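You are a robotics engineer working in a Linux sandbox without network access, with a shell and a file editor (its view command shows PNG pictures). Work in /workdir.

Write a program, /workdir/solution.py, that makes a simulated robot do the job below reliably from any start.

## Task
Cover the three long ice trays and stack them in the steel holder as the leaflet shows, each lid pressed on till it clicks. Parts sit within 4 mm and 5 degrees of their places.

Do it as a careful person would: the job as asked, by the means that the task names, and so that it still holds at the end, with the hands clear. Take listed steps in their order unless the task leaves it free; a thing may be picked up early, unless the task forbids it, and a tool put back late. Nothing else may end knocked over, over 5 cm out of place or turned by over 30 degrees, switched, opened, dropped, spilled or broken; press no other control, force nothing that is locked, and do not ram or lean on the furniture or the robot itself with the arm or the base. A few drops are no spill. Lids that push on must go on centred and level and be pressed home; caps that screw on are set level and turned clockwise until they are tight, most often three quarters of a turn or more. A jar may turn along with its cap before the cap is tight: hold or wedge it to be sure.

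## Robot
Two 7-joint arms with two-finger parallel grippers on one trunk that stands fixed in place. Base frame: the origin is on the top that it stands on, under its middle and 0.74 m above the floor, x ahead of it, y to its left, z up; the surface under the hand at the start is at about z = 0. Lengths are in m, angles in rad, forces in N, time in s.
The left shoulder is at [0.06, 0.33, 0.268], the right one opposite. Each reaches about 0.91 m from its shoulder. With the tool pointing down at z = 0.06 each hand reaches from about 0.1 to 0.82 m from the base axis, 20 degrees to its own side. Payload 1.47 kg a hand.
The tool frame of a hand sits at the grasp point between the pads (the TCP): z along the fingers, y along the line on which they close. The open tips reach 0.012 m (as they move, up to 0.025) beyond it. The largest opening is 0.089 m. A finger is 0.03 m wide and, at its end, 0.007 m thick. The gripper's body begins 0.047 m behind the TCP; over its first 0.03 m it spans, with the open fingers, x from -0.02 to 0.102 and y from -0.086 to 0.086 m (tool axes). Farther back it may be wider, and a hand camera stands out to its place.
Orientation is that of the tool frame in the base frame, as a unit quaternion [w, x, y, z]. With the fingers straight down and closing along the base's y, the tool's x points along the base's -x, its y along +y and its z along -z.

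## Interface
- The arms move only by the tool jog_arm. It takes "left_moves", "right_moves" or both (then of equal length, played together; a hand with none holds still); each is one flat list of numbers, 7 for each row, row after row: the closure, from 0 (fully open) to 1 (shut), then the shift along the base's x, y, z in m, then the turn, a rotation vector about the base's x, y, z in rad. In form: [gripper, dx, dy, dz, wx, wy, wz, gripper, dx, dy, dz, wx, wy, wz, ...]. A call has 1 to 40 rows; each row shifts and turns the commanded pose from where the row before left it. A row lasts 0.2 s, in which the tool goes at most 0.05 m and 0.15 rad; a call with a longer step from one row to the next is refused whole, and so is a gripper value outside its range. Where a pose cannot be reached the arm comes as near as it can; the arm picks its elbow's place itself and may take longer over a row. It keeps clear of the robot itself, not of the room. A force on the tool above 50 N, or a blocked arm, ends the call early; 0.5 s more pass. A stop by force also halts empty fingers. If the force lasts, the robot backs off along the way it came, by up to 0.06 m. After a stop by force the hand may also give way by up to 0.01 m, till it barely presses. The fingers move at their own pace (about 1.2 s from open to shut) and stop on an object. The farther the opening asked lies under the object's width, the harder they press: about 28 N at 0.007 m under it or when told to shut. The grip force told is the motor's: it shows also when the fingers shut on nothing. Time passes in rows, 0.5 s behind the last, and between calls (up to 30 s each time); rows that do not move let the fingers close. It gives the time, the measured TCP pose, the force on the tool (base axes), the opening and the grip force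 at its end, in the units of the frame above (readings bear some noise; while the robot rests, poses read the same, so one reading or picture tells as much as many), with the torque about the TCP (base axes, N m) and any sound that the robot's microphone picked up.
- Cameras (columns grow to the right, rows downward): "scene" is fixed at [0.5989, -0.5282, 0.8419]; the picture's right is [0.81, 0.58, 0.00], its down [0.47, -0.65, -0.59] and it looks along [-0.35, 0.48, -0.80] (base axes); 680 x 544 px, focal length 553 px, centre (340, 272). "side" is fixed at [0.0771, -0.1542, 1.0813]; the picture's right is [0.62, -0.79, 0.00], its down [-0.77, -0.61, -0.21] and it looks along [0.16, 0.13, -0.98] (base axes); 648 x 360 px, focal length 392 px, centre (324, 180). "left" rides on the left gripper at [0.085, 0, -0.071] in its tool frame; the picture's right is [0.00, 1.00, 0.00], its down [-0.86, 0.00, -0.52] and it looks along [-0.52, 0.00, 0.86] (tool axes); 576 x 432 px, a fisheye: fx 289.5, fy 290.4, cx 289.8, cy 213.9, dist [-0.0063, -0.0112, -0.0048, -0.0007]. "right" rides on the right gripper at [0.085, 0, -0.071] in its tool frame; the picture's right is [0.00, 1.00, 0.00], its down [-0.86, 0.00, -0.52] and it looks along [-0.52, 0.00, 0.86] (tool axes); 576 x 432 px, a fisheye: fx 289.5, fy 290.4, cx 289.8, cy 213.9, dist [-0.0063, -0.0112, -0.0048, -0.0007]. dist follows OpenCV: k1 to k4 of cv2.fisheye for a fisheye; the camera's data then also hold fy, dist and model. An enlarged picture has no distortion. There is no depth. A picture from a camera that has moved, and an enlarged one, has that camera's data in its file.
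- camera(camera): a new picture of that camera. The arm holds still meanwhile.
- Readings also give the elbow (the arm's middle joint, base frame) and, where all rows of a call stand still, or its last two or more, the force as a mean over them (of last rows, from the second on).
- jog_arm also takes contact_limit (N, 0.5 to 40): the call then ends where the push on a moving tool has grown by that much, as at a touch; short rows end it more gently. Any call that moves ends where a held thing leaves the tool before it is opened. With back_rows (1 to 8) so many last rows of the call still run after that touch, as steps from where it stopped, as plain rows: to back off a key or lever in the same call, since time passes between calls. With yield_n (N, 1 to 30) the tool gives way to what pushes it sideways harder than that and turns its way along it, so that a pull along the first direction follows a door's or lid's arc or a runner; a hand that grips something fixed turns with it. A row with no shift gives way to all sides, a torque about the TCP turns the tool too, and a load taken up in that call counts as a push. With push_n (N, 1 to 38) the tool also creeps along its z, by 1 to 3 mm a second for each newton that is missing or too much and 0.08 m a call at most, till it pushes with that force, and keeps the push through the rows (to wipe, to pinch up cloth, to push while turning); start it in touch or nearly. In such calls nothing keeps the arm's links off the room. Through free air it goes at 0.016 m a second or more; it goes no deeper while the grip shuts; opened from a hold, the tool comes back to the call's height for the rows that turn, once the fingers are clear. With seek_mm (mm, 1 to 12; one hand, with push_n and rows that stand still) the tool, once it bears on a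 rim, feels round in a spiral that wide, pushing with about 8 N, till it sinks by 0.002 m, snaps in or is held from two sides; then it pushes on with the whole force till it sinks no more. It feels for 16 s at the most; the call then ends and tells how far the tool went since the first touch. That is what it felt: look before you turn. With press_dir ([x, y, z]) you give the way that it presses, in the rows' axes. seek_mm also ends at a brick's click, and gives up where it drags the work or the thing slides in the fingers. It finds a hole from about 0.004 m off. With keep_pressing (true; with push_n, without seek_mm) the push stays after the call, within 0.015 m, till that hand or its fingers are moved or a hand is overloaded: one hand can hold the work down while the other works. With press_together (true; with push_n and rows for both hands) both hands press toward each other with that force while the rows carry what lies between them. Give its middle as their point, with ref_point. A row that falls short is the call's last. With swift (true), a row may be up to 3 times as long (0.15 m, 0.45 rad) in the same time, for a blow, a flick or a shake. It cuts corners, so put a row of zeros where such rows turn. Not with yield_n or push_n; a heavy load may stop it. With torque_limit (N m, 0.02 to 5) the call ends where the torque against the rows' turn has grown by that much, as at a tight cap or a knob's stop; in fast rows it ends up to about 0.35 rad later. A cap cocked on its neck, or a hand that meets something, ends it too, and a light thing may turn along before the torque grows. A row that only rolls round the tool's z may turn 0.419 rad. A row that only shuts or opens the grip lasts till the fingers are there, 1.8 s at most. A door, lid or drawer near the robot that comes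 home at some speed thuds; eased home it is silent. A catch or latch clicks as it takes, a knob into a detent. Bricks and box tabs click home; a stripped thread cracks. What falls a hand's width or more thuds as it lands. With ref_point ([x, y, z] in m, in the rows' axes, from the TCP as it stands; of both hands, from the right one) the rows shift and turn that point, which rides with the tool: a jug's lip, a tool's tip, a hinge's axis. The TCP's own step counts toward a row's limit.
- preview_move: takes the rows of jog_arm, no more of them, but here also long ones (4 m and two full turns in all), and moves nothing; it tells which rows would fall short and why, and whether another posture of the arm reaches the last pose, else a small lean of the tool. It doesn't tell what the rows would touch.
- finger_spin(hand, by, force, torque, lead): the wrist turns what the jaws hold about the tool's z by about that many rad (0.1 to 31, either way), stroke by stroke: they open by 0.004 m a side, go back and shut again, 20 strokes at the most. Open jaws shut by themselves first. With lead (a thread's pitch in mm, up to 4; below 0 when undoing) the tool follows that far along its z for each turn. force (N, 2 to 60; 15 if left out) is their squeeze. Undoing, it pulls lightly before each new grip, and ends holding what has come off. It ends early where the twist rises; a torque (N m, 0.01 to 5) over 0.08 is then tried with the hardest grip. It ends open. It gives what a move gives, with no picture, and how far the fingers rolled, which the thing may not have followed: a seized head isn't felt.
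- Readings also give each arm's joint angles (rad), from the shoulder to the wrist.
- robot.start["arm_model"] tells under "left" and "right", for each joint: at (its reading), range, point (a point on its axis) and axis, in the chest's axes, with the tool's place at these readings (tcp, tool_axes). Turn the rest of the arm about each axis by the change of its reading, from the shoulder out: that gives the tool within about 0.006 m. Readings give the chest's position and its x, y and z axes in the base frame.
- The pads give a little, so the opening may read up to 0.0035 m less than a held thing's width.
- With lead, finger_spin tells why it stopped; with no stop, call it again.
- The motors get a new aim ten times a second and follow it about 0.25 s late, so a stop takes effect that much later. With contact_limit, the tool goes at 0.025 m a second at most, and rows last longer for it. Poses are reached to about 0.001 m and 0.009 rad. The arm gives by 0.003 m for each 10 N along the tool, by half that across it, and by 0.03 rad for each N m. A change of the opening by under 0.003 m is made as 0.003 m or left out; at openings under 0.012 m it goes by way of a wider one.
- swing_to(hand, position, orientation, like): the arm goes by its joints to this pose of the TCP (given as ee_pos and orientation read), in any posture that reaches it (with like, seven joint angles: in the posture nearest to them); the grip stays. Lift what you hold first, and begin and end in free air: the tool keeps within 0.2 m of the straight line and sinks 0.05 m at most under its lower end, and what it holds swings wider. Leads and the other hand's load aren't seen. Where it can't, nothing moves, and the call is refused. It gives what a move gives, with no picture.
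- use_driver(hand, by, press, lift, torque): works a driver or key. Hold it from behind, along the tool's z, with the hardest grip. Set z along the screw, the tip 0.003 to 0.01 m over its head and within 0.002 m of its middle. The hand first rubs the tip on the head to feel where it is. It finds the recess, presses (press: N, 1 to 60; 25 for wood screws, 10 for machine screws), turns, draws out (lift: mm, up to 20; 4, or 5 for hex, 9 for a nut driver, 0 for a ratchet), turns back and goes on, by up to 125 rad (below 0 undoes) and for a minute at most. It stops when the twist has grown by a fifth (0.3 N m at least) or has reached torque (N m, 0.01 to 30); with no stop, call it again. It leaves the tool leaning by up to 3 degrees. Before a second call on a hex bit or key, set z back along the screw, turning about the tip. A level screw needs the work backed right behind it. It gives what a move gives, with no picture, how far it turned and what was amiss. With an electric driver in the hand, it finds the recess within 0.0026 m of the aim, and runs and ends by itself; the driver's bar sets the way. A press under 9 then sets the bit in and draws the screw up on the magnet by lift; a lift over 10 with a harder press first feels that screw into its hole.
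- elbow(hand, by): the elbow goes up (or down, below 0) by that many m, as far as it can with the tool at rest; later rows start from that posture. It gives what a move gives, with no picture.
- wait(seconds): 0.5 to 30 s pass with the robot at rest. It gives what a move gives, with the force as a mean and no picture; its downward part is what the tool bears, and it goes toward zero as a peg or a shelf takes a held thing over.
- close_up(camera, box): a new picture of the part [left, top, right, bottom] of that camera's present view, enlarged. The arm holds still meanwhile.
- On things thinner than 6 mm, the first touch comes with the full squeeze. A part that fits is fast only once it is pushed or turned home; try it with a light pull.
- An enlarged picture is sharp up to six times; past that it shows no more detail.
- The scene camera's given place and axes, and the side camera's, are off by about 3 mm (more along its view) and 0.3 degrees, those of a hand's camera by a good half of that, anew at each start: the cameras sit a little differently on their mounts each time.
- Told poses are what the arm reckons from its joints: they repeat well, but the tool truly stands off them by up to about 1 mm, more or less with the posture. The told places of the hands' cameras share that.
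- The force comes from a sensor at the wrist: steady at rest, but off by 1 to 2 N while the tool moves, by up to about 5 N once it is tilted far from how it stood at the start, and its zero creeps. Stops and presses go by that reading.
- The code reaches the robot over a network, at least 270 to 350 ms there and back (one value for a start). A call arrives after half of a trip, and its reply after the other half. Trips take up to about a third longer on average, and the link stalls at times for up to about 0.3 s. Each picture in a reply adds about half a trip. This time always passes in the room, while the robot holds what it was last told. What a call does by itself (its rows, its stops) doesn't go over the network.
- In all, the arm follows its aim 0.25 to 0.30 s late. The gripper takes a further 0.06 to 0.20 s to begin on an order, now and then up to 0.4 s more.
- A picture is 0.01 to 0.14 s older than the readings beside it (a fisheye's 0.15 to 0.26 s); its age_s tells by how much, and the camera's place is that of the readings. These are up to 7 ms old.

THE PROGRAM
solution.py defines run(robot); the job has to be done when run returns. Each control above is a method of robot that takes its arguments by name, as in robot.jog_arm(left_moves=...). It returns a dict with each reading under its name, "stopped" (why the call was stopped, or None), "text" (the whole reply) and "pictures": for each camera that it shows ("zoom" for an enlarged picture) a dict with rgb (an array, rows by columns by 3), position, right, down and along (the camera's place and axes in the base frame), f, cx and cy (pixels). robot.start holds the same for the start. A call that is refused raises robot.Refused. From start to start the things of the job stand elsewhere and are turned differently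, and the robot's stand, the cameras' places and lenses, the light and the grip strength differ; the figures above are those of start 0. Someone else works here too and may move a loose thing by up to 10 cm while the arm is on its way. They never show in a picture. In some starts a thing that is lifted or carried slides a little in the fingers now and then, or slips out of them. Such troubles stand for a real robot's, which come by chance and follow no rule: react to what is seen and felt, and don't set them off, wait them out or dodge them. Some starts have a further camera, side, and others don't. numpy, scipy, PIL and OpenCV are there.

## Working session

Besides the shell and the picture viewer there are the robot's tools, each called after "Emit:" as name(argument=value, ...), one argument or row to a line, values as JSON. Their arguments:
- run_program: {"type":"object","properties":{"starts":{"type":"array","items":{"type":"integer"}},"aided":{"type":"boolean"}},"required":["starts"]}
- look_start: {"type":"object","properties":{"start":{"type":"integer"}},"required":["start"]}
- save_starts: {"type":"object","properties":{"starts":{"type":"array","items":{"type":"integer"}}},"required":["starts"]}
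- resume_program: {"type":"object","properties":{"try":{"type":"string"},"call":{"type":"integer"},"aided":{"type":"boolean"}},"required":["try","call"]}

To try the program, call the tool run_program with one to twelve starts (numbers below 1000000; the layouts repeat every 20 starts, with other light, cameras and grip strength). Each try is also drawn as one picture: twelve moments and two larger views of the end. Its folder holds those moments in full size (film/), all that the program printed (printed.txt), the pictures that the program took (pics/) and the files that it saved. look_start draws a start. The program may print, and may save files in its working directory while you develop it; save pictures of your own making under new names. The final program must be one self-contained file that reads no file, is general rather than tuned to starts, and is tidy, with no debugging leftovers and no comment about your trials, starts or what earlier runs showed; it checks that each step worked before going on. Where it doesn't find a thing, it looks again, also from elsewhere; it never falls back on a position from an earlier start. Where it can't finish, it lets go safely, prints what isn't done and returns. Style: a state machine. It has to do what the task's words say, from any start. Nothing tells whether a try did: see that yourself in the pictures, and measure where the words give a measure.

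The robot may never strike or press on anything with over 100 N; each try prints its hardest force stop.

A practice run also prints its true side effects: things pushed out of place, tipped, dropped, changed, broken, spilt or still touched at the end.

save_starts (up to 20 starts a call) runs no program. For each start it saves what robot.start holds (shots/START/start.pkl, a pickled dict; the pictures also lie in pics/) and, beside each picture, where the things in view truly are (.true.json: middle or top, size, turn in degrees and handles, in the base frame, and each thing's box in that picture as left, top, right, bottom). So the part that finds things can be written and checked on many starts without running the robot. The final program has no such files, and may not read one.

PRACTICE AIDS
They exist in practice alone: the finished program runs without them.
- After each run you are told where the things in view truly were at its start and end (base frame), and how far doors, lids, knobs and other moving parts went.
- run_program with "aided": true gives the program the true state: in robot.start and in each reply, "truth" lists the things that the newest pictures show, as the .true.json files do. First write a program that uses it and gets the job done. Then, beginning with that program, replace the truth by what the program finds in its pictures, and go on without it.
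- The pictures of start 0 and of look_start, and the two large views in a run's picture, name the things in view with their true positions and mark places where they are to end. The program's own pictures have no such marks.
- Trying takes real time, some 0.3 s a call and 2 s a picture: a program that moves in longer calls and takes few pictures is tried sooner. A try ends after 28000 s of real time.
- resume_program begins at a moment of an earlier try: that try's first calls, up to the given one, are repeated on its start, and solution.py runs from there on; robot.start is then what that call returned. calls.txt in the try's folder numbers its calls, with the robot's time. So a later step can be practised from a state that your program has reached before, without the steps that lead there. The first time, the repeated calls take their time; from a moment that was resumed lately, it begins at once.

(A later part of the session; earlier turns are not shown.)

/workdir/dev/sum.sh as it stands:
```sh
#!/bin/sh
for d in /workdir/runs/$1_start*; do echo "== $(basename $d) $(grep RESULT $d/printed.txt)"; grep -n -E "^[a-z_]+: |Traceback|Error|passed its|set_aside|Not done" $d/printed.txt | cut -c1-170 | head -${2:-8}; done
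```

Emit:
run_program(
  starts=[20,21,22,23,24,25],
  aided=true,
)

```text
start 20: the program ran to its end; ended at 518 s after 326 calls; force stops 0; side effects: none; picture: runs/016_start20/film.png
truly, at the start (base frame, m): steel freezer holder middle [0.349, 0.049, 0.065], turned 84.0 degrees; long black ice tray middle [0.333, 0.313, 0.028], turned -94.0 degrees; long red ice tray middle [0.415, 0.307, 0.028], turned -94.0 degrees; long teal ice tray middle [0.25, 0.318, 0.028], turned -94.0 degrees; long milky lid middle [0.224, -0.212, 0.015], turned 92.0 degrees; long milky lid middle [0.353, -0.271, 0.022], turned -79.0 degrees; long milky lid middle [0.435, -0.256, 0.022], turned -79.0 degrees; ice tray leaflet middle [0.62, 0.007, 0.133], turned -89.0 degrees; blue lid board middle [0.353, -0.271, 0.008], turned -79.0 degrees; blue tray board middle [0.333, 0.313, 0.006], turned -94.0 degrees
truly, at the end (base frame, m): steel freezer holder middle [0.349, 0.049, 0.065], turned 84.0 degrees; long black ice tray middle [0.35, 0.049, 0.028], turned -96.0 degrees; long red ice tray middle [0.35, 0.05, 0.071], turned -96.0 degrees; long teal ice tray middle [0.35, 0.047, 0.114], turned -96.0 degrees; long milky lid middle [0.224, -0.213, 0.015], turned 92.0 degrees; long milky lid middle [0.35, 0.049, 0.047], turned -96.0 degrees; long milky lid middle [0.35, 0.05, 0.089], turned -96.0 degrees; blue lid board middle [0.353, -0.271, 0.008], turned -79.0 degrees; blue tray board middle [0.333, 0.313, 0.006], turned -94.0 degrees

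start 21: the program ran to its end; ended at 320 s after 191 calls; force stops 0; side effects: stack lid2 is still touched; picture: runs/016_start21/film.png
truly, at the start (base frame, m): steel freezer holder middle [0.323, 0.096, 0.065], turned -95.0 degrees; long black ice tray middle [0.264, 0.381, 0.028], turned -97.0 degrees; long red ice tray middle [0.346, 0.371, 0.028], turned -97.0 degrees; long teal ice tray middle [0.181, 0.39, 0.028], turned -97.0 degrees; long milky lid middle [0.175, -0.121, 0.014], turned 54.0 degrees; long milky lid middle [0.294, -0.21, 0.022], turned -98.0 degrees; long milky lid middle [0.376, -0.221, 0.022], turned -98.0 degrees; ice tray leaflet middle [0.565, 0.105, 0.133], turned -89.0 degrees; blue lid board middle [0.294, -0.21, 0.008], turned -98.0 degrees; blue tray board middle [0.264, 0.381, 0.006], turned -97.0 degrees
truly, at the end (base frame, m): steel freezer holder middle [0.323, 0.096, 0.065], turned -95.0 degrees; long black ice tray middle [0.324, 0.095, 0.028], turned -95.0 degrees; long red ice tray middle [0.346, 0.371, 0.028], turned -97.0 degrees; long teal ice tray middle [0.181, 0.39, 0.028], turned -97.0 degrees; long milky lid middle [0.175, -0.121, 0.014], turned 54.0 degrees; long milky lid middle [0.324, 0.095, 0.06], turned -95.0 degrees; long milky lid middle [0.324, 0.095, 0.047], turned -95.0 degrees; ice tray leaflet middle [0.565, 0.105, 0.133], turned -89.0 degrees; blue tray board middle [0.264, 0.381, 0.006], turned -97.0 degrees; blue lid board middle [0.294, -0.21, 0.008], turned -98.0 degrees

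start 22: the program ran to its end; ended at 181 s after 132 calls; force stops 0; side effects: none; picture: runs/016_start22/film.png
truly, at the start (base frame, m): steel freezer holder middle [0.377, -0.014, 0.065], turned 38.0 degrees; long black ice tray middle [0.364, 0.247, 0.028], turned -95.0 degrees; long red ice tray middle [0.447, 0.24, 0.028], turned -95.0 degrees; long teal ice tray middle [0.282, 0.255, 0.028], turned -95.0 degrees; long milky lid middle [0.231, -0.253, 0.02], turned -60.0 degrees; long milky lid middle [0.347, -0.331, 0.02], turned 95.0 degrees; long milky lid middle [0.446, -0.221, 0.019], turned 104.0 degrees; blue tray board middle [0.364, 0.247, 0.006], turned -95.0 degrees; blue lid board middle [0.338, -0.294, 0.008], turned -88.0 degrees; ice tray leaflet middle [0.615, -0.02, 0.133], turned -90.0 degrees
truly, at the end (base frame, m): steel freezer holder middle [0.377, -0.014, 0.065], turned 38.0 degrees; long black ice tray middle [0.376, -0.008, 0.033], turned -141.0 degrees; long red ice tray middle [0.447, 0.24, 0.028], turned -95.0 degrees; long teal ice tray middle [0.282, 0.255, 0.028], turned -95.0 degrees; long milky lid middle [0.231, -0.253, 0.02], turned -60.0 degrees; long milky lid middle [0.347, -0.331, 0.02], turned 95.0 degrees; long milky lid middle [0.446, -0.221, 0.019], turned 104.0 degrees; blue lid board middle [0.338, -0.294, 0.008], turned -88.0 degrees; blue tray board middle [0.364, 0.247, 0.006], turned -95.0 degrees

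start 23: the program ran to its end; ended at 210 s after 132 calls; force stops 0; side effects: stack lid2 is still touched; picture: runs/016_start23/film.png
truly, at the start (base frame, m): steel freezer holder middle [0.327, 0.034, 0.065], turned -41.0 degrees; long black ice tray middle [0.307, 0.314, 0.028], turned -103.0 degrees; long red ice tray middle [0.388, 0.295, 0.028], turned -103.0 degrees; long teal ice tray middle [0.227, 0.333, 0.028], turned -103.0 degrees; long milky lid middle [0.228, -0.231, 0.019], turned 117.0 degrees; long milky lid middle [0.357, -0.247, 0.022], turned -87.0 degrees; long milky lid middle [0.446, -0.179, 0.019], turned 87.0 degrees; blue lid board middle [0.357, -0.247, 0.008], turned -87.0 degrees; ice tray leaflet middle [0.609, 0.023, 0.133], turned -92.0 degrees; blue tray board middle [0.307, 0.314, 0.006], turned -103.0 degrees
truly, at the end (base frame, m): steel freezer holder middle [0.328, 0.034, 0.065], turned -40.0 degrees; long black ice tray middle [0.331, 0.034, 0.029], turned -39.0 degrees; long red ice tray middle [0.388, 0.295, 0.028], turned -103.0 degrees; long teal ice tray middle [0.227, 0.333, 0.028], turned -103.0 degrees; long milky lid middle [0.228, -0.231, 0.018], turned 116.0 degrees; long milky lid middle [0.329, 0.035, 0.074], turned -40.0 degrees; long milky lid middle [0.446, -0.179, 0.019], turned 87.0 degrees; ice tray leaflet middle [0.609, 0.023, 0.133], turned -92.0 degrees; blue lid board middle [0.357, -0.247, 0.008], turned -87.0 degrees; blue tray board middle [0.307, 0.314, 0.006], turned -103.0 degrees

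start 24: the program ran to its end; ended at 433 s after 276 calls; force stops 0; side effects: stack lid1 is still touched; picture: runs/016_start24/film.png
truly, at the start (base frame, m): steel freezer holder middle [0.308, -0.026, 0.065], turned 168.0 degrees; long black ice tray middle [0.333, 0.236, 0.028], turned -101.0 degrees; long red ice tray middle [0.415, 0.221, 0.028], turned -101.0 degrees; long teal ice tray middle [0.252, 0.252, 0.028], turned -101.0 degrees; long milky lid middle [0.227, -0.259, 0.019], turned -111.0 degrees; long milky lid middle [0.34, -0.318, 0.022], turned -88.0 degrees; long milky lid middle [0.423, -0.314, 0.022], turned -88.0 degrees; blue lid board middle [0.34, -0.318, 0.008], turned -88.0 degrees; ice tray leaflet middle [0.614, -0.097, 0.133], turned -93.0 degrees; blue tray board middle [0.333, 0.236, 0.006], turned -101.0 degrees
truly, at the end (base frame, m): steel freezer holder middle [0.308, -0.026, 0.065], turned 168.0 degrees; long black ice tray middle [0.309, -0.027, 0.028], turned -12.0 degrees; long red ice tray middle [0.415, 0.221, 0.028], turned -101.0 degrees; long teal ice tray middle [0.252, 0.252, 0.028], turned -101.0 degrees; long milky lid middle [0.307, -0.026, 0.072], turned 168.0 degrees; long milky lid middle [0.309, -0.027, 0.047], turned 168.0 degrees; long milky lid middle [0.308, -0.027, 0.059], turned 168.0 degrees; blue tray board middle [0.333, 0.236, 0.006], turned -101.0 degrees; ice tray leaflet middle [0.614, -0.097, 0.133], turned -93.0 degrees; blue lid board middle [0.34, -0.318, 0.008], turned -88.0 degrees

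start 25: the program ran to its end; ended at 298 s after 192 calls; force stops 0; side effects: stack lid3 is still touched; picture: runs/016_start25/film.png
truly, at the start (base frame, m): steel freezer holder middle [0.278, 0.051, 0.065], turned 111.0 degrees; long black ice tray middle [0.348, 0.339, 0.028], turned -76.0 degrees; long red ice tray middle [0.428, 0.359, 0.028], turned -76.0 degrees; long teal ice tray middle [0.267, 0.319, 0.028], turned -76.0 degrees; long milky lid middle [0.217, -0.254, 0.017], turned 26.0 degrees; long milky lid middle [0.351, -0.255, 0.022], turned -101.0 degrees; long milky lid middle [0.433, -0.271, 0.022], turned -101.0 degrees; blue lid board middle [0.351, -0.255, 0.008], turned -101.0 degrees; blue tray board middle [0.348, 0.339, 0.006], turned -76.0 degrees; ice tray leaflet middle [0.623, 0.03, 0.133], turned -90.0 degrees
truly, at the end (base frame, m): steel freezer holder middle [0.278, 0.051, 0.065], turned 111.0 degrees; long black ice tray middle [0.278, 0.05, 0.028], turned -70.0 degrees; long red ice tray middle [0.428, 0.359, 0.028], turned -76.0 degrees; long teal ice tray middle [0.267, 0.319, 0.028], turned -76.0 degrees; long milky lid middle [0.217, -0.254, 0.017], turned 26.0 degrees; long milky lid middle [0.278, 0.05, 0.047], turned -70.0 degrees; long milky lid middle [0.279, 0.05, 0.06], turned -70.0 degrees; blue tray board middle [0.348, 0.339, 0.006], turned -76.0 degrees; blue lid board middle [0.351, -0.255, 0.008], turned -101.0 degrees; ice tray leaflet middle [0.623, 0.03, 0.133], turned -90.0 degrees
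```

```bash
cd /workdir; dev/sum.sh 016
```

```text
== 016_start20 RESULT 5 setbacks 3 cpu 53
86:approach: the lid is not where it was
97:approach: the lid is not where it was
109:approach: the lid is not where it was
111:Not done: lid
== 016_start21 RESULT 1 setbacks 3 cpu 35
31:pick: the right arm stopped: stopped in row 7 (right hand): the held thing left the tool; the commanded pose is now the measured one
44:press_lid: the right arm stopped: stopped in row 3 (right hand): the held thing left the tool; the commanded pose is now the measured one
67:press_lid: the lid does not lie on its tray
69:Not done: lid, red tray, lid, teal tray, lid
== 016_start22 RESULT 0 setbacks 3 cpu 35
23:insert: the black tray did not go down to its seat
27:align: the left arm stopped: stopped in row 4 (left hand): the held thing left the tool; the commanded pose is now the measured one
41:approach: no black tray is to be seen
43:Not done: black tray, lid, red tray, lid, teal tray, lid
== 016_start23 RESULT 1 setbacks 3 cpu 20
36:insert: the lid did not go down to its seat
44:insert: the lid did not go down to its seat
52:insert: the lid did not go down to its seat
54:Not done: lid, red tray, lid, teal tray, lid
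== 016_start24 RESULT 1 setbacks 3 cpu 53
41:press_lid: the right arm stopped: stopped in row 3 (right hand): the held thing left the tool; the commanded pose is now the measured one
64:press_lid: the lid does not lie on its tray
87:press_lid: the lid does not lie on its tray
89:Not done: lid, red tray, lid, teal tray, lid
== 016_start25 RESULT 1 setbacks 3 cpu 35
40:press_lid: the right arm stopped: stopped in row 3 (right hand): the held thing left the tool; the commanded pose is now the measured one
57:align: the right arm stopped: stopped in row 11 (right hand): the held thing left the tool; the commanded pose is now the measured one
67:press_lid: the lid does not lie on its tray
69:Not done: lid, red tray, lid, teal tray, lid
```

```bash
cd /workdir && ls && wc -l src/*.py dev/* && cat build.sh && cat src/a_geometry.py src/b_shapes.py
```

```text
build.sh
dev
mont.py
pics
runs
shots
solution.py
src
start0
tr.py
  111 src/a_geometry.py
  187 src/b_shapes.py
  262 src/c_vision.py
  151 src/d_arm.py
  108 src/e_plan.py
  294 src/f_job.py
   43 dev/base.py
   51 dev/cal.py
   56 dev/dlib.py
   35 dev/ds.py
   22 dev/e1.py
   44 dev/e2.py
   45 dev/e3.py
   18 dev/e4.py
  128 dev/e5.py
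   15 dev/e6.py
   17 dev/e7.py
   65 dev/hook.py
    2 dev/sum.sh
   10 dev/x1.py
   18 dev/x2.py
   24 dev/x3.py
 1706 total
#!/bin/sh
cd /workdir && cat src/[a-f]_*.py "$@" > solution.py && python3 -c "import solution"
"""Cover three ice trays and stack them in the steel holder, in the leaflet's order."""
import itertools
from dataclasses import dataclass
from enum import Enum, auto

import cv2
import numpy as np
from scipy import ndimage
from scipy.spatial.transform import Rotation

# ------------------------------------------------------------------ geometry
# A pose is a 4 x 4 matrix. A part's frame is at its middle, x along it and z up;
# the holder's frame is under its middle, on the table.


def shift(x=0.0, y=0.0, z=0.0):
    pose = np.eye(4)
    pose[:3, 3] = x, y, z
    return pose


def turn(x=0.0, y=0.0, z=0.0):
    pose = np.eye(4)
    pose[:3, :3] = Rotation.from_rotvec([x, y, z]).as_matrix()
    return pose


def flat(x, y, z, yaw):
    return shift(x, y, z) @ turn(z=yaw)


def inverse(pose):
    return np.linalg.inv(pose)


def apply(pose, points):
    return np.asarray(points) @ pose[:3, :3].T + pose[:3, 3]


def rotation_vector(pose):
    return Rotation.from_matrix(pose[:3, :3]).as_rotvec()


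def yaw_of(pose):
    """Heading of a part, or of a hand, judged by its y axis."""
    return np.arctan2(-pose[0, 1], pose[1, 1])


def tilt_of(pose):
    return np.arccos(np.clip(pose[2, 2], -1, 1))


def wrap(angle, period=2 * np.pi):
    return (angle + period / 2) % period - period / 2


def distance(a, b):
    return np.linalg.norm(a[:3, 3] - b[:3, 3])


def unit(vectors):
    return vectors / np.maximum(np.linalg.norm(vectors, axis=-1, keepdims=True), 1e-9)


HALF_TURN = turn(z=np.pi)
FINGERS_DOWN = turn(y=np.pi)
CORNERS = np.array(list(itertools.product((-1, 1), repeat=3)))


@dataclass
class Box:
    pose: np.ndarray
    half: np.ndarray

    @staticmethod
    def between(low, high):
        low, high = np.array(low), np.array(high)
        return Box(shift(*(low + high) / 2), np.abs(high - low) / 2)

    def corners(self):
        return apply(self.pose, CORNERS * self.half)

    def hides(self, eye, points):
        """Which of the points lie in or behind the box, seen from eye."""
        into = inverse(self.pose)
        start = apply(into, eye)
        rays = apply(into, points) - start + 1e-12
        a, b = (-self.half - start) / rays, (self.half - start) / rays
        enter, leave = np.minimum(a, b).max(-1), np.maximum(a, b).min(-1)
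        return (enter < leave) & (enter < 1) & (leave > 0)


def placed(pose, boxes):
    return [Box(pose @ box.pose, box.half) for box in boxes]


def clearance(boxes, others):
    """Least gap between two sets of boxes along their separating axes; below 0 they overlap."""
    if not boxes or not others:
        return np.inf
    pairs = list(itertools.product(boxes, others))
    poses = np.array([[a.pose, b.pose] for a, b in pairs])
    halves = np.array([[*a.half, *b.half] for a, b in pairs])
    own = poses[..., :3, :3].transpose(0, 1, 3, 2).reshape(-1, 6, 3)
    crossed = np.cross(own[:, :3, None], own[:, None, 3:]).reshape(-1, 9, 3)
    axes = np.concatenate([own, unit(crossed + 1e-7)], axis=1)
    apart = np.abs(np.einsum("pak,pk->pa", axes, poses[:, 0, :3, 3] - poses[:, 1, :3, 3]))
    spans = np.einsum("paj,pj->pa", np.abs(np.einsum("pak,pjk->paj", axes, own)), halves)
    return (apart - spans).max(1).min()


# ------------------------------------------------------------------ shapes

FULL_GAP = 0.089
CAMERA = shift(0.085, 0, -0.071)
LENS = turn(y=-0.543) @ turn(z=np.pi / 2)


def tip_reach(gap):
    """How far the fingertips reach beyond the TCP at this opening."""
    return np.interp(gap, [0.0, 0.022, 0.048, 0.065, 0.076, 0.089],
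                     [0.0243, 0.0254, 0.0232, 0.0202, 0.0171, 0.0122])


def hand_boxes(gap):
    """The hand in its tool frame: the two fingertips first, then all the rest."""
    tip, inner = tip_reach(gap), gap / 2
    sided = [((-0.0155, inner, tip - 0.012), (0.0155, inner + 0.007, tip)),
             ((-0.016, inner, tip - 0.052), (0.016, inner + 0.016, tip - 0.012)),
             ((-0.016, 0.02, -0.08), (0.016, inner + 0.032, tip - 0.05)),
             ((-0.01, 0.04, -0.08), (0.01, 0.058 + 0.32 * gap, tip - 0.062))]
    boxes = [Box.between(np.multiply(low, (1, side, 1)), np.multiply(high, (1, side, 1)))
             for low, high in sided for side in (1, -1)]
    return boxes + [Box.between((-0.03, -0.053, -0.066), (0.024, 0.053, -0.047)),
                    Box.between((-0.038, -0.053, -0.15), (0.036, 0.053, -0.066)),
                    Box.between((-0.055, -0.055, -0.26), (0.055, 0.055, -0.15)),
                    Box.between((-0.061, -0.02, -0.118), (-0.037, 0.02, -0.079)),
                    Box(shift(0.093, 0, -0.0815) @ LENS, np.full(3, 0.0125))]


# A short piece of an edge: its middle, half its run, the way out of the material, and which
# side of the thing it belongs to. It shows while the face with the normal `front` is turned
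# to the camera and the face with the normal `back` is turned away.
EDGE = np.dtype([("middle", float, 3), ("run", float, 3), ("out", float, 3),
                 ("front", float, 3), ("back", float, 3), ("side", int)])
UP = np.array([0.0, 0.0, 1.0])
ANY = np.zeros(3)
SIDES = np.array([[1.0, 0, 0], [0, 1, 0], [-1, 0, 0], [0, -1, 0]])


def line(start, end, out, front=ANY, back=ANY, side=0, piece=0.016):
    start, end = np.array(start), np.array(end)
    count = max(1, round(np.linalg.norm(end - start) / piece))
    run = (end - start) / (2 * count)
    return [(start + (2 * i + 1) * run, run, out, front, back, side) for i in range(count)]


def block_edges(top, foot, rounding, middle_x=0.0, hollow=False, piece=0.016):
    """Outline of a block, or of a hollow, with top and foot as (half length, half width, z)."""
    edges = []
    for side, normal in enumerate(SIDES):
        along = np.cross(UP, normal)
        run = along * (np.abs(along) @ top - rounding)
        high, low = ((normal + UP) * level + (middle_x, 0, 0) for level in (top, foot))
        out = -normal if hollow else normal
        wall = unit(np.cross(along, high - low)) * (-1 if hollow else 1)
        edges += line(high - run, high + run, out + UP, UP, wall, side, piece)
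        edges += line(low - run, low + run, out, wall, -UP, side, piece)
    return edges


def level_outline(half_x, half_y, z, rounding=0.005, middle_x=0.0):
    """A level rectangle that shows from all sides."""
    edges, half = [], np.array([half_x, half_y, 0])
    for side, normal in enumerate(SIDES):
        along = np.cross(UP, normal)
        middle, run = normal * half + (middle_x, 0, z), along * (np.abs(along) @ half - rounding)
        edges += line(middle - run, middle + run, normal, side=side, piece=0.014)
    return np.array(edges, EDGE)


def across(strips):
    return ndimage.gaussian_filter1d(strips, 0.8, axis=1, order=1)


def saturate(strength, half):
    return strength ** 2 / (strength ** 2 + half ** 2)


def crests(strength, width=5):
    """Keep only the tops of the humps of each row."""
    return (strength / (ndimage.maximum_filter1d(strength, width, axis=1) + 1e-6)) ** 2


def colour_step(strips, scale):
    """Edge likelihood along strips of log colour that run outward: any sharp change."""
    strength = np.linalg.norm(across(strips), axis=2)
    return saturate(strength, 0.05) * crests(strength)


def dark_step(strips, scale):
    """The same where the inside is darker in some colour, as the trays and the fingers are."""
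    strength = np.linalg.norm(np.maximum(across(np.exp(strips / 2)), 0), axis=2)
    return saturate(strength, 0.3) * crests(strength)


def dark_line(strips, scale):
    """The same for the thin dark band that the rim of a clear lid shows as."""
    grey = ndimage.gaussian_filter1d(strips.mean(2), 0.5, axis=1)
    depth = ndimage.grey_closing(grey, size=(1, 2 * round(0.002 * scale) + 3)) - grey
    strength = ndimage.gaussian_filter1d(depth, 0.0005 * scale, axis=1)
    return saturate(strength, 0.1) * crests(strength, 2 * round(0.0015 * scale) + 3)


@dataclass(eq=False)
class Shape:
    edges: np.ndarray
    boxes: list
    likelihood: object

    @property
    def half(self):
        return self.boxes[0].half


CELLS = (-0.063, -0.021, 0.021, 0.063)


def tray_shape(width=0.048):
    """Each cell counts as a side of its own, so that a fit that is a cell off scores low."""
    edges = [(*edge[:-1], 0) for edge in block_edges((0.086, width / 2, 0.02), (0.086, width / 2, -0.0175), 0.007)]
    for number, x in enumerate(CELLS, 1):
        cell = block_edges((0.0198, width * 0.43, 0.02), (0.0192, width * 0.402, 0.0175), 0.005, x, hollow=True)
        edges += [(*edge[:-1], number) for edge in cell]
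    return Shape(np.array(edges, EDGE), [Box(shift(), np.array([0.086, width / 2, 0.02]))], dark_step)


def lid_shape(width=0.053):
    """A lid is soft: between the fingers it is as narrow as their gap."""
    inset = np.interp(width, [0.031, 0.053], [0.0014, 0.0006])
    rim = level_outline(0.0873, width / 2 - inset, 0.0056, 0.006)
    rim["middle"][rim["side"] % 2 == 0, 2] = 0.007
    return Shape(rim, [Box(shift(), np.array([0.0885, width / 2, 0.0065]))], dark_line)


def holder_shape():
    edges = block_edges((0.102, 0.045, 0.008), (0.102, 0.045, 0.0), 0.002)
    boxes = [Box.between((-0.102, -0.045, 0), (0.102, 0.045, 0.008))]
    for end in (1, -1):
        ahead = np.array([end, 0, 0])
        boxes += [Box.between((end * 0.09, -0.0305, 0), (end * 0.0925, 0.0305, 0.126)),
                  Box.between((end * 0.0925, -0.0305, 0.126), (end * 0.096, 0.0305, 0.13))]
        for x in (0.0937, 0.0962):
            edges += line((end * x, -0.029, 0.13), (end * x, 0.029, 0.13), ahead, side=5 + end)
        for flank in (1, -1):
            mirror, aside = np.array([end, flank, 1]), np.array([0, flank, 0])
            boxes += [Box.between(mirror * (0.076, 0.028, 0), mirror * (0.09, 0.0305, 0.126)),
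                      Box.between(mirror * (0.076, 0.0305, 0.126), mirror * (0.09, 0.034, 0.13))]
            for y in (0.0317, 0.0342):
                edges += line(mirror * (0.077, y, 0.13), mirror * (0.089, y, 0.13), aside, side=5, piece=0.006)
            for x, y, first, second in ((0.076, 0.028, -ahead, -aside), (0.076, 0.0305, -ahead, aside),
                                        (0.0925, 0.0305, ahead, aside)):
                for front, back in ((first, second), (second, first)):
                    edges += line(mirror * (x, y, 0.02), mirror * (x, y, 0.12), first + second,
                                  front, back, 5, 0.025)
    return Shape(np.array(edges, EDGE), boxes, colour_step)


def board_shape(rails):
    edges = block_edges((0.12, 0.125, 0.01), (0.12, 0.125, 0.0), 0.003, piece=0.03)
    boxes = [Box.between((-0.12, -0.125, 0), (0.12, 0.125, 0.008))]
    for side in (1, -1):
        boxes += [Box.between((side * 0.114, -0.125, 0), (side * 0.12, 0.125, 0.011)),
                  Box.between((-0.12, side * 0.119, 0), (0.12, side * 0.125, 0.011))]
        if rails:
            boxes.append(Box.between((side * 0.057, -0.116, 0), (side * 0.063, 0.116, 0.015)))
            for x in (0.057, 0.063):
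                edges += line((side * x, -0.11, 0.015), (side * x, 0.11, 0.015), SIDES[0], side=4, piece=0.03)
    return Shape(np.array(edges, EDGE), boxes, colour_step)


def fingers_shape():
    """The outline of the open fingers, in the tool's axes but from the hand camera's place."""
    edges = []
    for flank in (1, -1):
        lines = [((0.01, 0.0444, 0.0093), (-0.01, 0.0444, 0.0093), (0, -1, 0)),
                 ((-0.0143, 0.0444, 0.005), (-0.0143, 0.0444, -0.024), (0, -1, 0)),
                 ((0.015, 0.048, 0.0095), (0.015, 0.051, 0.0095), (1, 0, 0)),
                 ((0.015, 0.0521, 0.008), (0.015, 0.0521, 0.0), (0, 1, 0))]
        for start, end, out in np.multiply(lines, (1, flank, 1)):
            edges += line(*apply(inverse(CAMERA), [start, end]), out, side=len(edges), piece=0.002)
    return Shape(np.array(edges, EDGE), [], dark_step)


TRAY, LID, HOLDER, FINGERS = tray_shape(), lid_shape(), holder_shape(), fingers_shape()
TRAY_BOARD, LID_BOARD = board_shape(rails=False), board_shape(rails=True)
```

```bash
cd /workdir && cat src/c_vision.py src/d_arm.py
```

```text
# ------------------------------------------------------------------ vision


@dataclass(eq=False)
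class Thing:
    shape: Shape
    pose: np.ndarray
    score: float = 0.0
    name: str = ""

    def boxes(self):
        return placed(self.pose, self.shape.boxes)


class View:
    """An enlarged picture; `correction` takes its camera from the told pose to the true one."""

    def __init__(self, picture, correction, in_the_way):
        self.rgb = picture["rgb"]
        self.log = np.log(self.rgb.astype(np.float32) + 12)
        self.focal = picture["f"]
        self.centre = np.array([picture["cx"], picture["cy"]]) - 0.5
        told = shift(*picture["position"])
        told[:3, :3] = np.transpose([picture["right"], picture["down"], picture["along"]])
        self.pose = correction @ told
        self.in_the_way = in_the_way

    def project(self, points):
        local = apply(inverse(self.pose), points)
        return self.centre + self.focal * local[..., :2] / np.maximum(local[..., 2:], 1e-3)

    def shows(self, points, boxes=()):
        pixels = self.project(points)
        shown = ((pixels > 5) & (pixels < np.array(self.rgb.shape[1::-1]) - 6)).all(-1)
        for box in (*self.in_the_way, *boxes):
            if shown.any():
                shown[shown] = ~box.hides(self.pose[:3, 3], points[shown])
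        return shown

    def sample(self, pixels):
        return cv2.remap(self.log, pixels.astype(np.float32), None, cv2.INTER_LINEAR,
                         borderMode=cv2.BORDER_REPLICATE)


class Probes:
    """For each piece of edge in view, how likely the edge is at each offset across it."""

    def __init__(self, shape, pose, views, reach, boxes=()):
        self.offsets = np.linspace(-reach, reach, 81)
        own = [Box(pose @ box.pose, box.half - 0.0008) for box in shape.boxes if len(shape.boxes) > 1]
        found = [self._probe(shape, pose, view, [*own, *boxes]) for view in views]
        self.view_index = np.repeat(np.arange(len(views)), [len(each[0]) for each in found])
        self.points, self.normals, self.sides, self.profiles = map(np.concatenate, zip(*found))

    def _probe(self, shape, pose, view, boxes):
        eye = view.pose[:3, 3]
        to_eye = unit(apply(inverse(pose), eye) - shape.edges["middle"])
        facing = {name: (shape.edges[name] * to_eye).sum(1) for name in ("front", "back", "run")}
        edges = shape.edges[(facing["front"] >= 0) & (facing["back"] <= 0)
                            & (np.abs(facing["run"]) < 0.97 * np.linalg.norm(shape.edges["run"], axis=1))]
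        for end in (1, -1):
            edges = edges[view.shows(apply(pose, edges["middle"] + end * edges["run"]), boxes)]
        points = apply(pose, edges["middle"])
        runs, outs = edges["run"] @ pose[:3, :3].T, edges["out"] @ pose[:3, :3].T
        normals = unit(np.cross(runs, points - eye))
        normals *= np.where((normals * outs).sum(1) < 0, -1, 1)[:, None]
        if not len(edges):
            return points, normals, edges["side"], np.zeros((0, len(self.offsets)))
        pixels = view.project(points)
        along = view.project(points + runs) - pixels
        outward = unit(along[:, ::-1] * (1, -1))
        scales = ((view.project(points + 1e-4 * normals) - pixels) * outward).sum(1) / 1e-4
        outward, scales = outward * np.sign(scales)[:, None], np.abs(scales)
        count = int(self.offsets[-1] * scales.max()) + 20
        steps = np.arange(-count, count + 1)
        strip = pixels[:, None] + steps[:, None] * outward[:, None]
        strips = np.mean([view.sample(strip + t * along[:, None]) for t in np.linspace(-0.8, 0.8, 11)], axis=0)
        likely = shape.likelihood(strips, np.median(scales))
        profiles = [np.interp(self.offsets * scale, steps, row) for scale, row in zip(scales, likely)]
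        return points, normals, edges["side"], np.array(profiles)

    def slopes(self, frame):
        """How each offset changes with a small shift and turn in that frame."""
        normals = self.normals @ frame[:3, :3]
        return np.hstack([normals, np.cross(apply(inverse(frame), self.points), normals)])

    def support(self, offsets, slack):
        """The likelihood of each piece near the given offsets."""
        step = self.offsets[1] - self.offsets[0]
        near = np.arange(-int(2 * slack / step) - 1, int(2 * slack / step) + 2) * step
        widened = ndimage.grey_dilation(np.log(self.profiles + 1e-3), structure=[-0.5 * (near / slack) ** 2])
        widened = np.pad(np.exp(widened), ((0, 0), (1, 1)))
        index = np.clip((offsets - self.offsets[0]) / step + 1.5, 0, len(self.offsets) + 1).astype(int)
        return widened[np.arange(len(widened)), index]

    def best_move(self, slopes, spread):
        """Search widely for the move that puts most pieces on edges."""
        weights = np.bincount(self.sides)[self.sides] ** -0.5

        def ranked(moves, slack):
            worth = self.support(moves @ slopes.T, slack) @ weights / weights.sum()
            return moves[np.argsort(0.002 * ((moves / spread) ** 2).sum(1) - worth)]

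        random, slack = np.random.default_rng(0), 0.12 * self.offsets[-1]
        moves = ranked(random.normal(size=(1500, 6)) * spread, slack)[:30]
        moves = ranked(np.tile(moves, (30, 1)) + 0.3 * random.normal(size=(900, 6)) * spread, slack)
        slacks = np.geomspace(slack, 0.0006, 4)
        return ranked(np.array([self.settle(slopes, move, 0, spread, slacks) for move in moves[:30:3]]), 0.0005)[0]

    def settle(self, slopes, move, expected, spread, slacks):
        """Least squares onto the nearest likely edges, from `move` on."""
        for slack in slacks:
            pull = self.profiles ** 2 * np.exp(-0.5 * ((self.offsets - (slopes @ move)[:, None]) / slack) ** 2)
            targets = pull @ self.offsets / (pull.sum(1) + 1e-12)
            weighted = slopes.T * pull.max(1) / 0.0007 ** 2
            move = np.linalg.solve(weighted @ slopes + np.diag(spread ** -2.0),
                                   weighted @ targets + expected / spread ** 2)
        return move

    def score(self, slack=0.001):
        """From 0 to 1: how well the edges show, the weakest side counting for half."""
        support = self.support(np.zeros(len(self.sides)), slack)
        sides = [support[self.sides == side].mean() for side in np.unique(self.sides)]
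        return (support.mean() + min(sides)) / 2 if len(sides) > 2 else support.mean() / 2


def moved(move):
    return shift(*move[:3]) @ turn(*move[3:])


def move_between(a, b):
    relative = inverse(a) @ b
    return np.concatenate([relative[:3, 3], rotation_vector(relative)])


def fit(shape, guess, views, spread, reach, boxes=()):
    """Fit a shape's edges to the views; spread is the guess's doubt in its six freedoms."""
    pose, spread = guess, np.maximum(spread, 1e-6)
    for span, wide in ((reach, True), (min(reach, 0.006), True), (0.003, False)):
        probes = Probes(shape, pose, views, span, boxes)
        if len(probes.sides) < 8:
            return Thing(shape, pose)
        slopes, expected = probes.slopes(pose), move_between(pose, guess)
        move = probes.best_move(slopes, spread * span / reach) if wide else np.zeros(6)
        slacks = np.geomspace(0.001, 0.0006, 8)
        pose = pose @ moved(probes.settle(slopes, move, expected, spread, slacks))
    probes = Probes(shape, pose, views, 0.003, boxes)
    return Thing(shape, pose, probes.score() if len(probes.sides) >= 8 else 0.0)


class EdgeMap:
    """The lines that the views show in a level plane, on a grid over an area of the table."""
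    CELL = 0.003

    def __init__(self, views, area, z, contrast):
        (x0, y0), (x1, y1) = area
        rows, columns = round((x1 - x0) / self.CELL), round((y1 - y0) / self.CELL)
        cells = np.indices((rows, columns, 1)).transpose(1, 2, 3, 0)[:, :, 0]
        self.points = cells * self.CELL + (x0, y0, z)
        self.seen, self.layers = np.zeros((rows, columns), np.float32), []
        for view in views:
            shown = view.shows(self.points)
            if shown.sum() < 100:
                continue
            window = ndimage.find_objects(shown.astype(int))[0]
            pixels = cv2.resize(view.project(self.points[window]), None, fx=3, fy=3)
            plane = cv2.GaussianBlur(view.sample(pixels), None, 0.6)
            plane -= cv2.GaussianBlur(plane, None, 4)
            gx, gy = np.gradient(plane, axis=(0, 1))
            tensor = np.dstack([(gx * gx - gy * gy).sum(2), (2 * gx * gy).sum(2), (gx * gx + gy * gy).sum(2)])
            tensor = cv2.GaussianBlur(tensor, None, 2)[1::3, 1::3] * shown[window][..., None]
            self.layers.append((window, *np.moveaxis(tensor[..., :2] / (tensor[..., 2:] + contrast ** 2), 2, 0)))
            self.seen += shown

    def lines(self, heading):
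        total = np.zeros_like(self.seen)
        cosine, sine = np.float32([np.cos(2 * heading), np.sin(2 * heading)])
        for window, straight, slanted in self.layers:
            match = np.maximum(-cosine * straight - sine * slanted, 0)
            total[window] += match * match * match
        return total / np.maximum(self.seen, 1)


def search(views, area, outline, count, contrast, yaws=np.arange(0, np.pi, np.pi / 60)):
    """The likeliest level poses (at z = 0) of an outline of level edges within an area."""
    heights = outline["middle"][:, 2].round(3)
    maps = {z: EdgeMap(views, area, z, contrast) for z in set(heights)}
    points = maps[heights[0]].points
    size = points.shape[1::-1]
    worth = []
    for yaw in yaws:
        lines = {(z, quarter): maps[z].lines(yaw + quarter * np.pi / 2) for z in maps for quarter in (0, 1)}
        sides = {}
        for edge, z, cell in zip(outline, heights, apply(turn(z=yaw), outline["middle"]) / EdgeMap.CELL):
            layer = lines[z, int(abs(edge["run"][1]) > abs(edge["run"][0]))]
            slide = np.array([[1, 0, -cell[1]], [0, 1, -cell[0]]])
            sides.setdefault(edge["side"], []).append(cv2.warpAffine(layer, slide, size, flags=cv2.INTER_NEAREST))
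        worth.append(np.mean([np.sqrt(np.mean(side, axis=0)) for side in sides.values()], axis=0))
    worth = np.array(worth)
    peaks = np.argwhere((worth == ndimage.maximum_filter(worth, 7, mode="wrap")) & (worth > 0.15))
    peaks = peaks[np.argsort(-worth[tuple(peaks.T)])[:count]]
    return [flat(*points[row, column, :2], 0, yaws[k]) for k, row, column in peaks]


LEVEL = np.array([0.005, 0.005, 0.0005, 0, 0, 0.04])
LOOSE = np.array([0.005, 0.005, 0.004, 0.1, 0.06, 0.04])
HUES = {"black tray": -0.05, "red tray": 1.2, "teal tray": -0.8}


def best_apart(things, count, taken=()):
    """The best fits that overlap neither one another nor the boxes that are taken."""
    kept = []
    for thing in sorted(things, key=lambda each: -each.score):
        core = Box(thing.pose, thing.shape.half - (0.005, 0.005, 0.003))
        if len(kept) < count and clearance([core], [*taken, *boxes_of(kept)]) > 0:
            kept.append(thing)
    return kept


def boxes_of(things):
    return [box for thing in things for box in thing.boxes()]


def find_holder(views, area, shape):
    outline = np.concatenate([level_outline(0.102, 0.045, 0.006), shape.edges[shape.edges["middle"][:, 2] > 0.129]])
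    fits = [fit(shape, guess, views, LEVEL, 0.012) for guess in search(views, area, outline, 4, 0.03)]
    return best_apart(fits, 1)


def find_boards(views, area, boxes):
    guesses = search(views, area, level_outline(0.118, 0.123, 0.008), 6, 0.03, np.arange(0.8, 2.35, 0.05))
    boards = []
    for shape in (LID_BOARD, TRAY_BOARD):
        fits = [fit(shape, guess, views, LEVEL, 0.012, boxes) for guess in guesses
                if all(distance(guess, board.pose) > 0.22 for board in boards)]
        boards += best_apart(fits, 1)
    return boards


def find_trays(views, area, z, boxes):
    outline = np.concatenate([level_outline(0.0205, 0.0215, z + 0.019, middle_x=x) for x in CELLS])
    trays = [fit(TRAY, guess @ shift(z=z), views, LOOSE, 0.012, boxes)
             for guess in search(views, area, outline, 12, 0.1)]
    for tray in trays:
        hue = hue_of(tray, views, boxes)
        tray.name = min(HUES, key=lambda name: abs(HUES[name] - hue))
    return trays


def hue_of(tray, views, boxes):
    """How much redder than grey a tray's rim is."""
    rim = apply(tray.pose, level_outline(0.0845, 0.0222, 0.0195)["middle"])
    colours = np.concatenate([view.sample(view.project(rim)[None])[0, view.shows(rim, boxes)] for view in views])
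    return np.median(colours @ (1, -0.5, -0.5)) if len(colours) else 0.0


def find_lids(views, area, z, boxes):
    lids = [fit(LID, guess @ shift(z=z), views, LOOSE, 0.014, boxes)
            for guess in search(views, area, level_outline(0.087, 0.026, z + 0.005), 20, 0.04)]
    for lid in lids:
        lid.name = "lid"
    return lids


# ------------------------------------------------------------------ arms

TRAVEL_HEIGHT = 0.2
MID_TWIST = 2.9


class Trouble(Exception):
    """A step did not go as planned."""


def at_height(pose, z):
    return shift(z=z - pose[2, 3]) @ pose


class Arm:
    def __init__(self, robot, name):
        self.robot, self.name = robot, name
        self.side = 1 if name == "left" else -1
        self.foot = np.array([0.06, self.side * 0.33, 0.0])
        self.reply = robot.start
        self.closure = 0.0
        self.mount = np.eye(4)

    def read(self, key):
        return np.array(self.reply[f"{self.name}_{key}"])

    @property
    def pose(self):
        w, *xyz = self.read("orientation")
        return shift(*self.read("ee_pos")) @ turn(*Rotation.from_quat([*xyz, w]).as_rotvec())

    @property
    def gap(self):
        return float(self.read("finger_gap"))

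    def to_polar(self, pose, twist_near=MID_TWIST):
        """A pose as bearing and distance from the arm's foot, height, wrist twist and lean."""
        x, y, z = pose[:3, 3] - self.foot
        bearing, yaw = np.arctan2(y, x), yaw_of(pose)
        twist = twist_near + wrap(self.side * (yaw - bearing) - twist_near)
        return np.array([bearing, np.hypot(x, y), z, twist, *rotation_vector(turn(z=-yaw) @ pose @ FINGERS_DOWN)])

    def from_polar(self, polar):
        bearing, radius, z, twist, *lean = polar
        return flat(*self.foot, bearing) @ flat(radius, 0, z, self.side * twist) @ turn(*lean) @ FINGERS_DOWN

    def strain(self, pose):
        """0 for a comfortable pose, 1 where the wrist is at the end of its twist or too near the foot."""
        _, radius, _, twist = self.to_polar(pose @ shift(z=-0.2))[:4]
        return max(0.0, (abs(twist - MID_TWIST) - 1.7) / 0.8, (0.22 - radius) / 0.045)

    def rows(self, targets, step, swing=0.14):
        """Rows that lead through the targets, on arcs round the arm's foot."""
        knots = [self.to_polar(self.pose, self.read("joint angles")[6] + MID_TWIST), *map(self.to_polar, targets)]
        poses = [self.pose]
        for start, end in zip(knots, knots[1:]):
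            bearing, radius, z, twist, *lean = end - start
            length = np.linalg.norm([bearing * max(start[1], end[1]), radius, z])
            angle = abs(bearing + self.side * twist) + np.linalg.norm(lean)
            count = int(max(length / step, angle / swing)) + 1
            poses += [self.from_polar(polar) for polar in np.linspace(start, end, count + 1)[1:]]
        return np.array([[self.closure, *(b - a)[:3, 3], *rotation_vector(b @ inverse(a))]
                         for a, b in zip(poses, poses[1:])])

    def can_follow(self, targets):
        rows = self.rows(targets, step=0.15, swing=0.6)
        try:
            reply = self.robot.preview_move(**{f"{self.name}_moves": rows.ravel().tolist()})
        except self.robot.Refused:
            return False
        return "every row is in reach" in reply["text"]

    def jog(self, rows, **options):
        """Play rows; gives the reason if they were stopped."""
        for first in range(0, len(rows), 40):
            moves = np.ravel(rows[first:first + 40]).tolist()
            self.reply = self.robot.jog_arm(**{f"{self.name}_moves": moves}, **options)
            if self.reply["stopped"]:
                break
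        return self.reply["stopped"]

    def stay(self, count, **options):
        return self.jog([[self.closure, 0, 0, 0, 0, 0, 0]] * count, **options)

    def move(self, target, step=0.04, within=0.004):
        for _ in range(3):
            stopped = self.jog(self.rows([target], step))
            if stopped:
                raise Trouble(f"the {self.name} arm stopped: {stopped}")
            miss = move_between(self.pose, target)
            if np.linalg.norm(miss * (1, 1, 1, 0.09, 0.09, 0.09)) < within:
                return
        if np.linalg.norm(miss[:3]) > 0.006:
            raise Trouble(f"the {self.name} arm fell short")

    def touch(self, target, force, step=0.005):
        """Go towards the target till something resists; tells whether anything did."""
        stopped = self.jog(self.rows([target], step), contact_limit=force)
        if stopped and "as much as was asked" not in stopped:
            raise Trouble(f"the {self.name} arm stopped: {stopped}")
        return bool(stopped)

    def push(self, force):
        """Push along the fingers; tells whether that was heard to click."""
        self.stay(5, push_n=force)
        return any(sound in str(self.reply.get("heard")) for sound in ("snap", "click"))

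    def grip(self, gap):
        self.closure = 1 - gap / FULL_GAP
        if self.stay(2):
            self.stay(4)

    def rise(self, step=0.02):
        if self.pose[2, 3] < TRAVEL_HEIGHT - 0.005:
            self.move(at_height(self.pose, TRAVEL_HEIGHT), step)

    def viewpoint(self, x, y, z, lean):
        """The tool's pose with its camera at that place on this arm's side, looking outward."""
        return flat(x, self.side * y, z, self.side * np.pi / 2) @ FINGERS_DOWN @ turn(y=lean) @ inverse(CAMERA)

    def park(self):
        place = self.viewpoint(0.3, 0.42, 0.36, 0.4)
        if distance(self.pose, place) > 0.01:
            self.rise()
            self.move(place)

    def look(self, points):
        """An enlarged view of these points from the hand's fisheye camera."""
        lens, tool = self.robot.start["pictures"][self.name], self.pose
        local = apply(inverse(tool @ CAMERA @ LENS), points)
        aside = np.linalg.norm(local[:, :2], axis=1, keepdims=True)
        pixels = (lens["cx"], lens["cy"]) + lens["f"] * np.arctan2(aside, local[:, 2:]) * unit(local[:, :2])
        size = np.array(lens["rgb"].shape[1::-1])
        low = np.clip(pixels.min(0), 0, size - 60)
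        high = np.clip(pixels.max(0), low + 60, size)
        reply = self.robot.close_up(camera=self.name, box=[int(value) for value in (*low, *high)])
        hand = [Box(box.pose, box.half + 0.001) for box in placed(tool, hand_boxes(self.gap)[:-1])]
        return View(reply["pictures"]["zoom"], tool @ self.mount @ inverse(tool), hand)

    def calibrate(self):
        """Find how the camera sits on the hand, from where it sees the open fingers."""
        self.mount = np.eye(4)
        camera = self.pose @ CAMERA
        view = self.look(Box(self.pose, np.array([0.016, 0.062, 0.015])).corners())
        view.in_the_way = []
        fingers = fit(FINGERS, camera, [view], np.array([0.002] * 3 + [0.003] * 3), 0.008)
        if fingers.score > 0.7:
            self.mount = CAMERA @ inverse(fingers.pose) @ self.pose
        return fingers.score > 0.7
```

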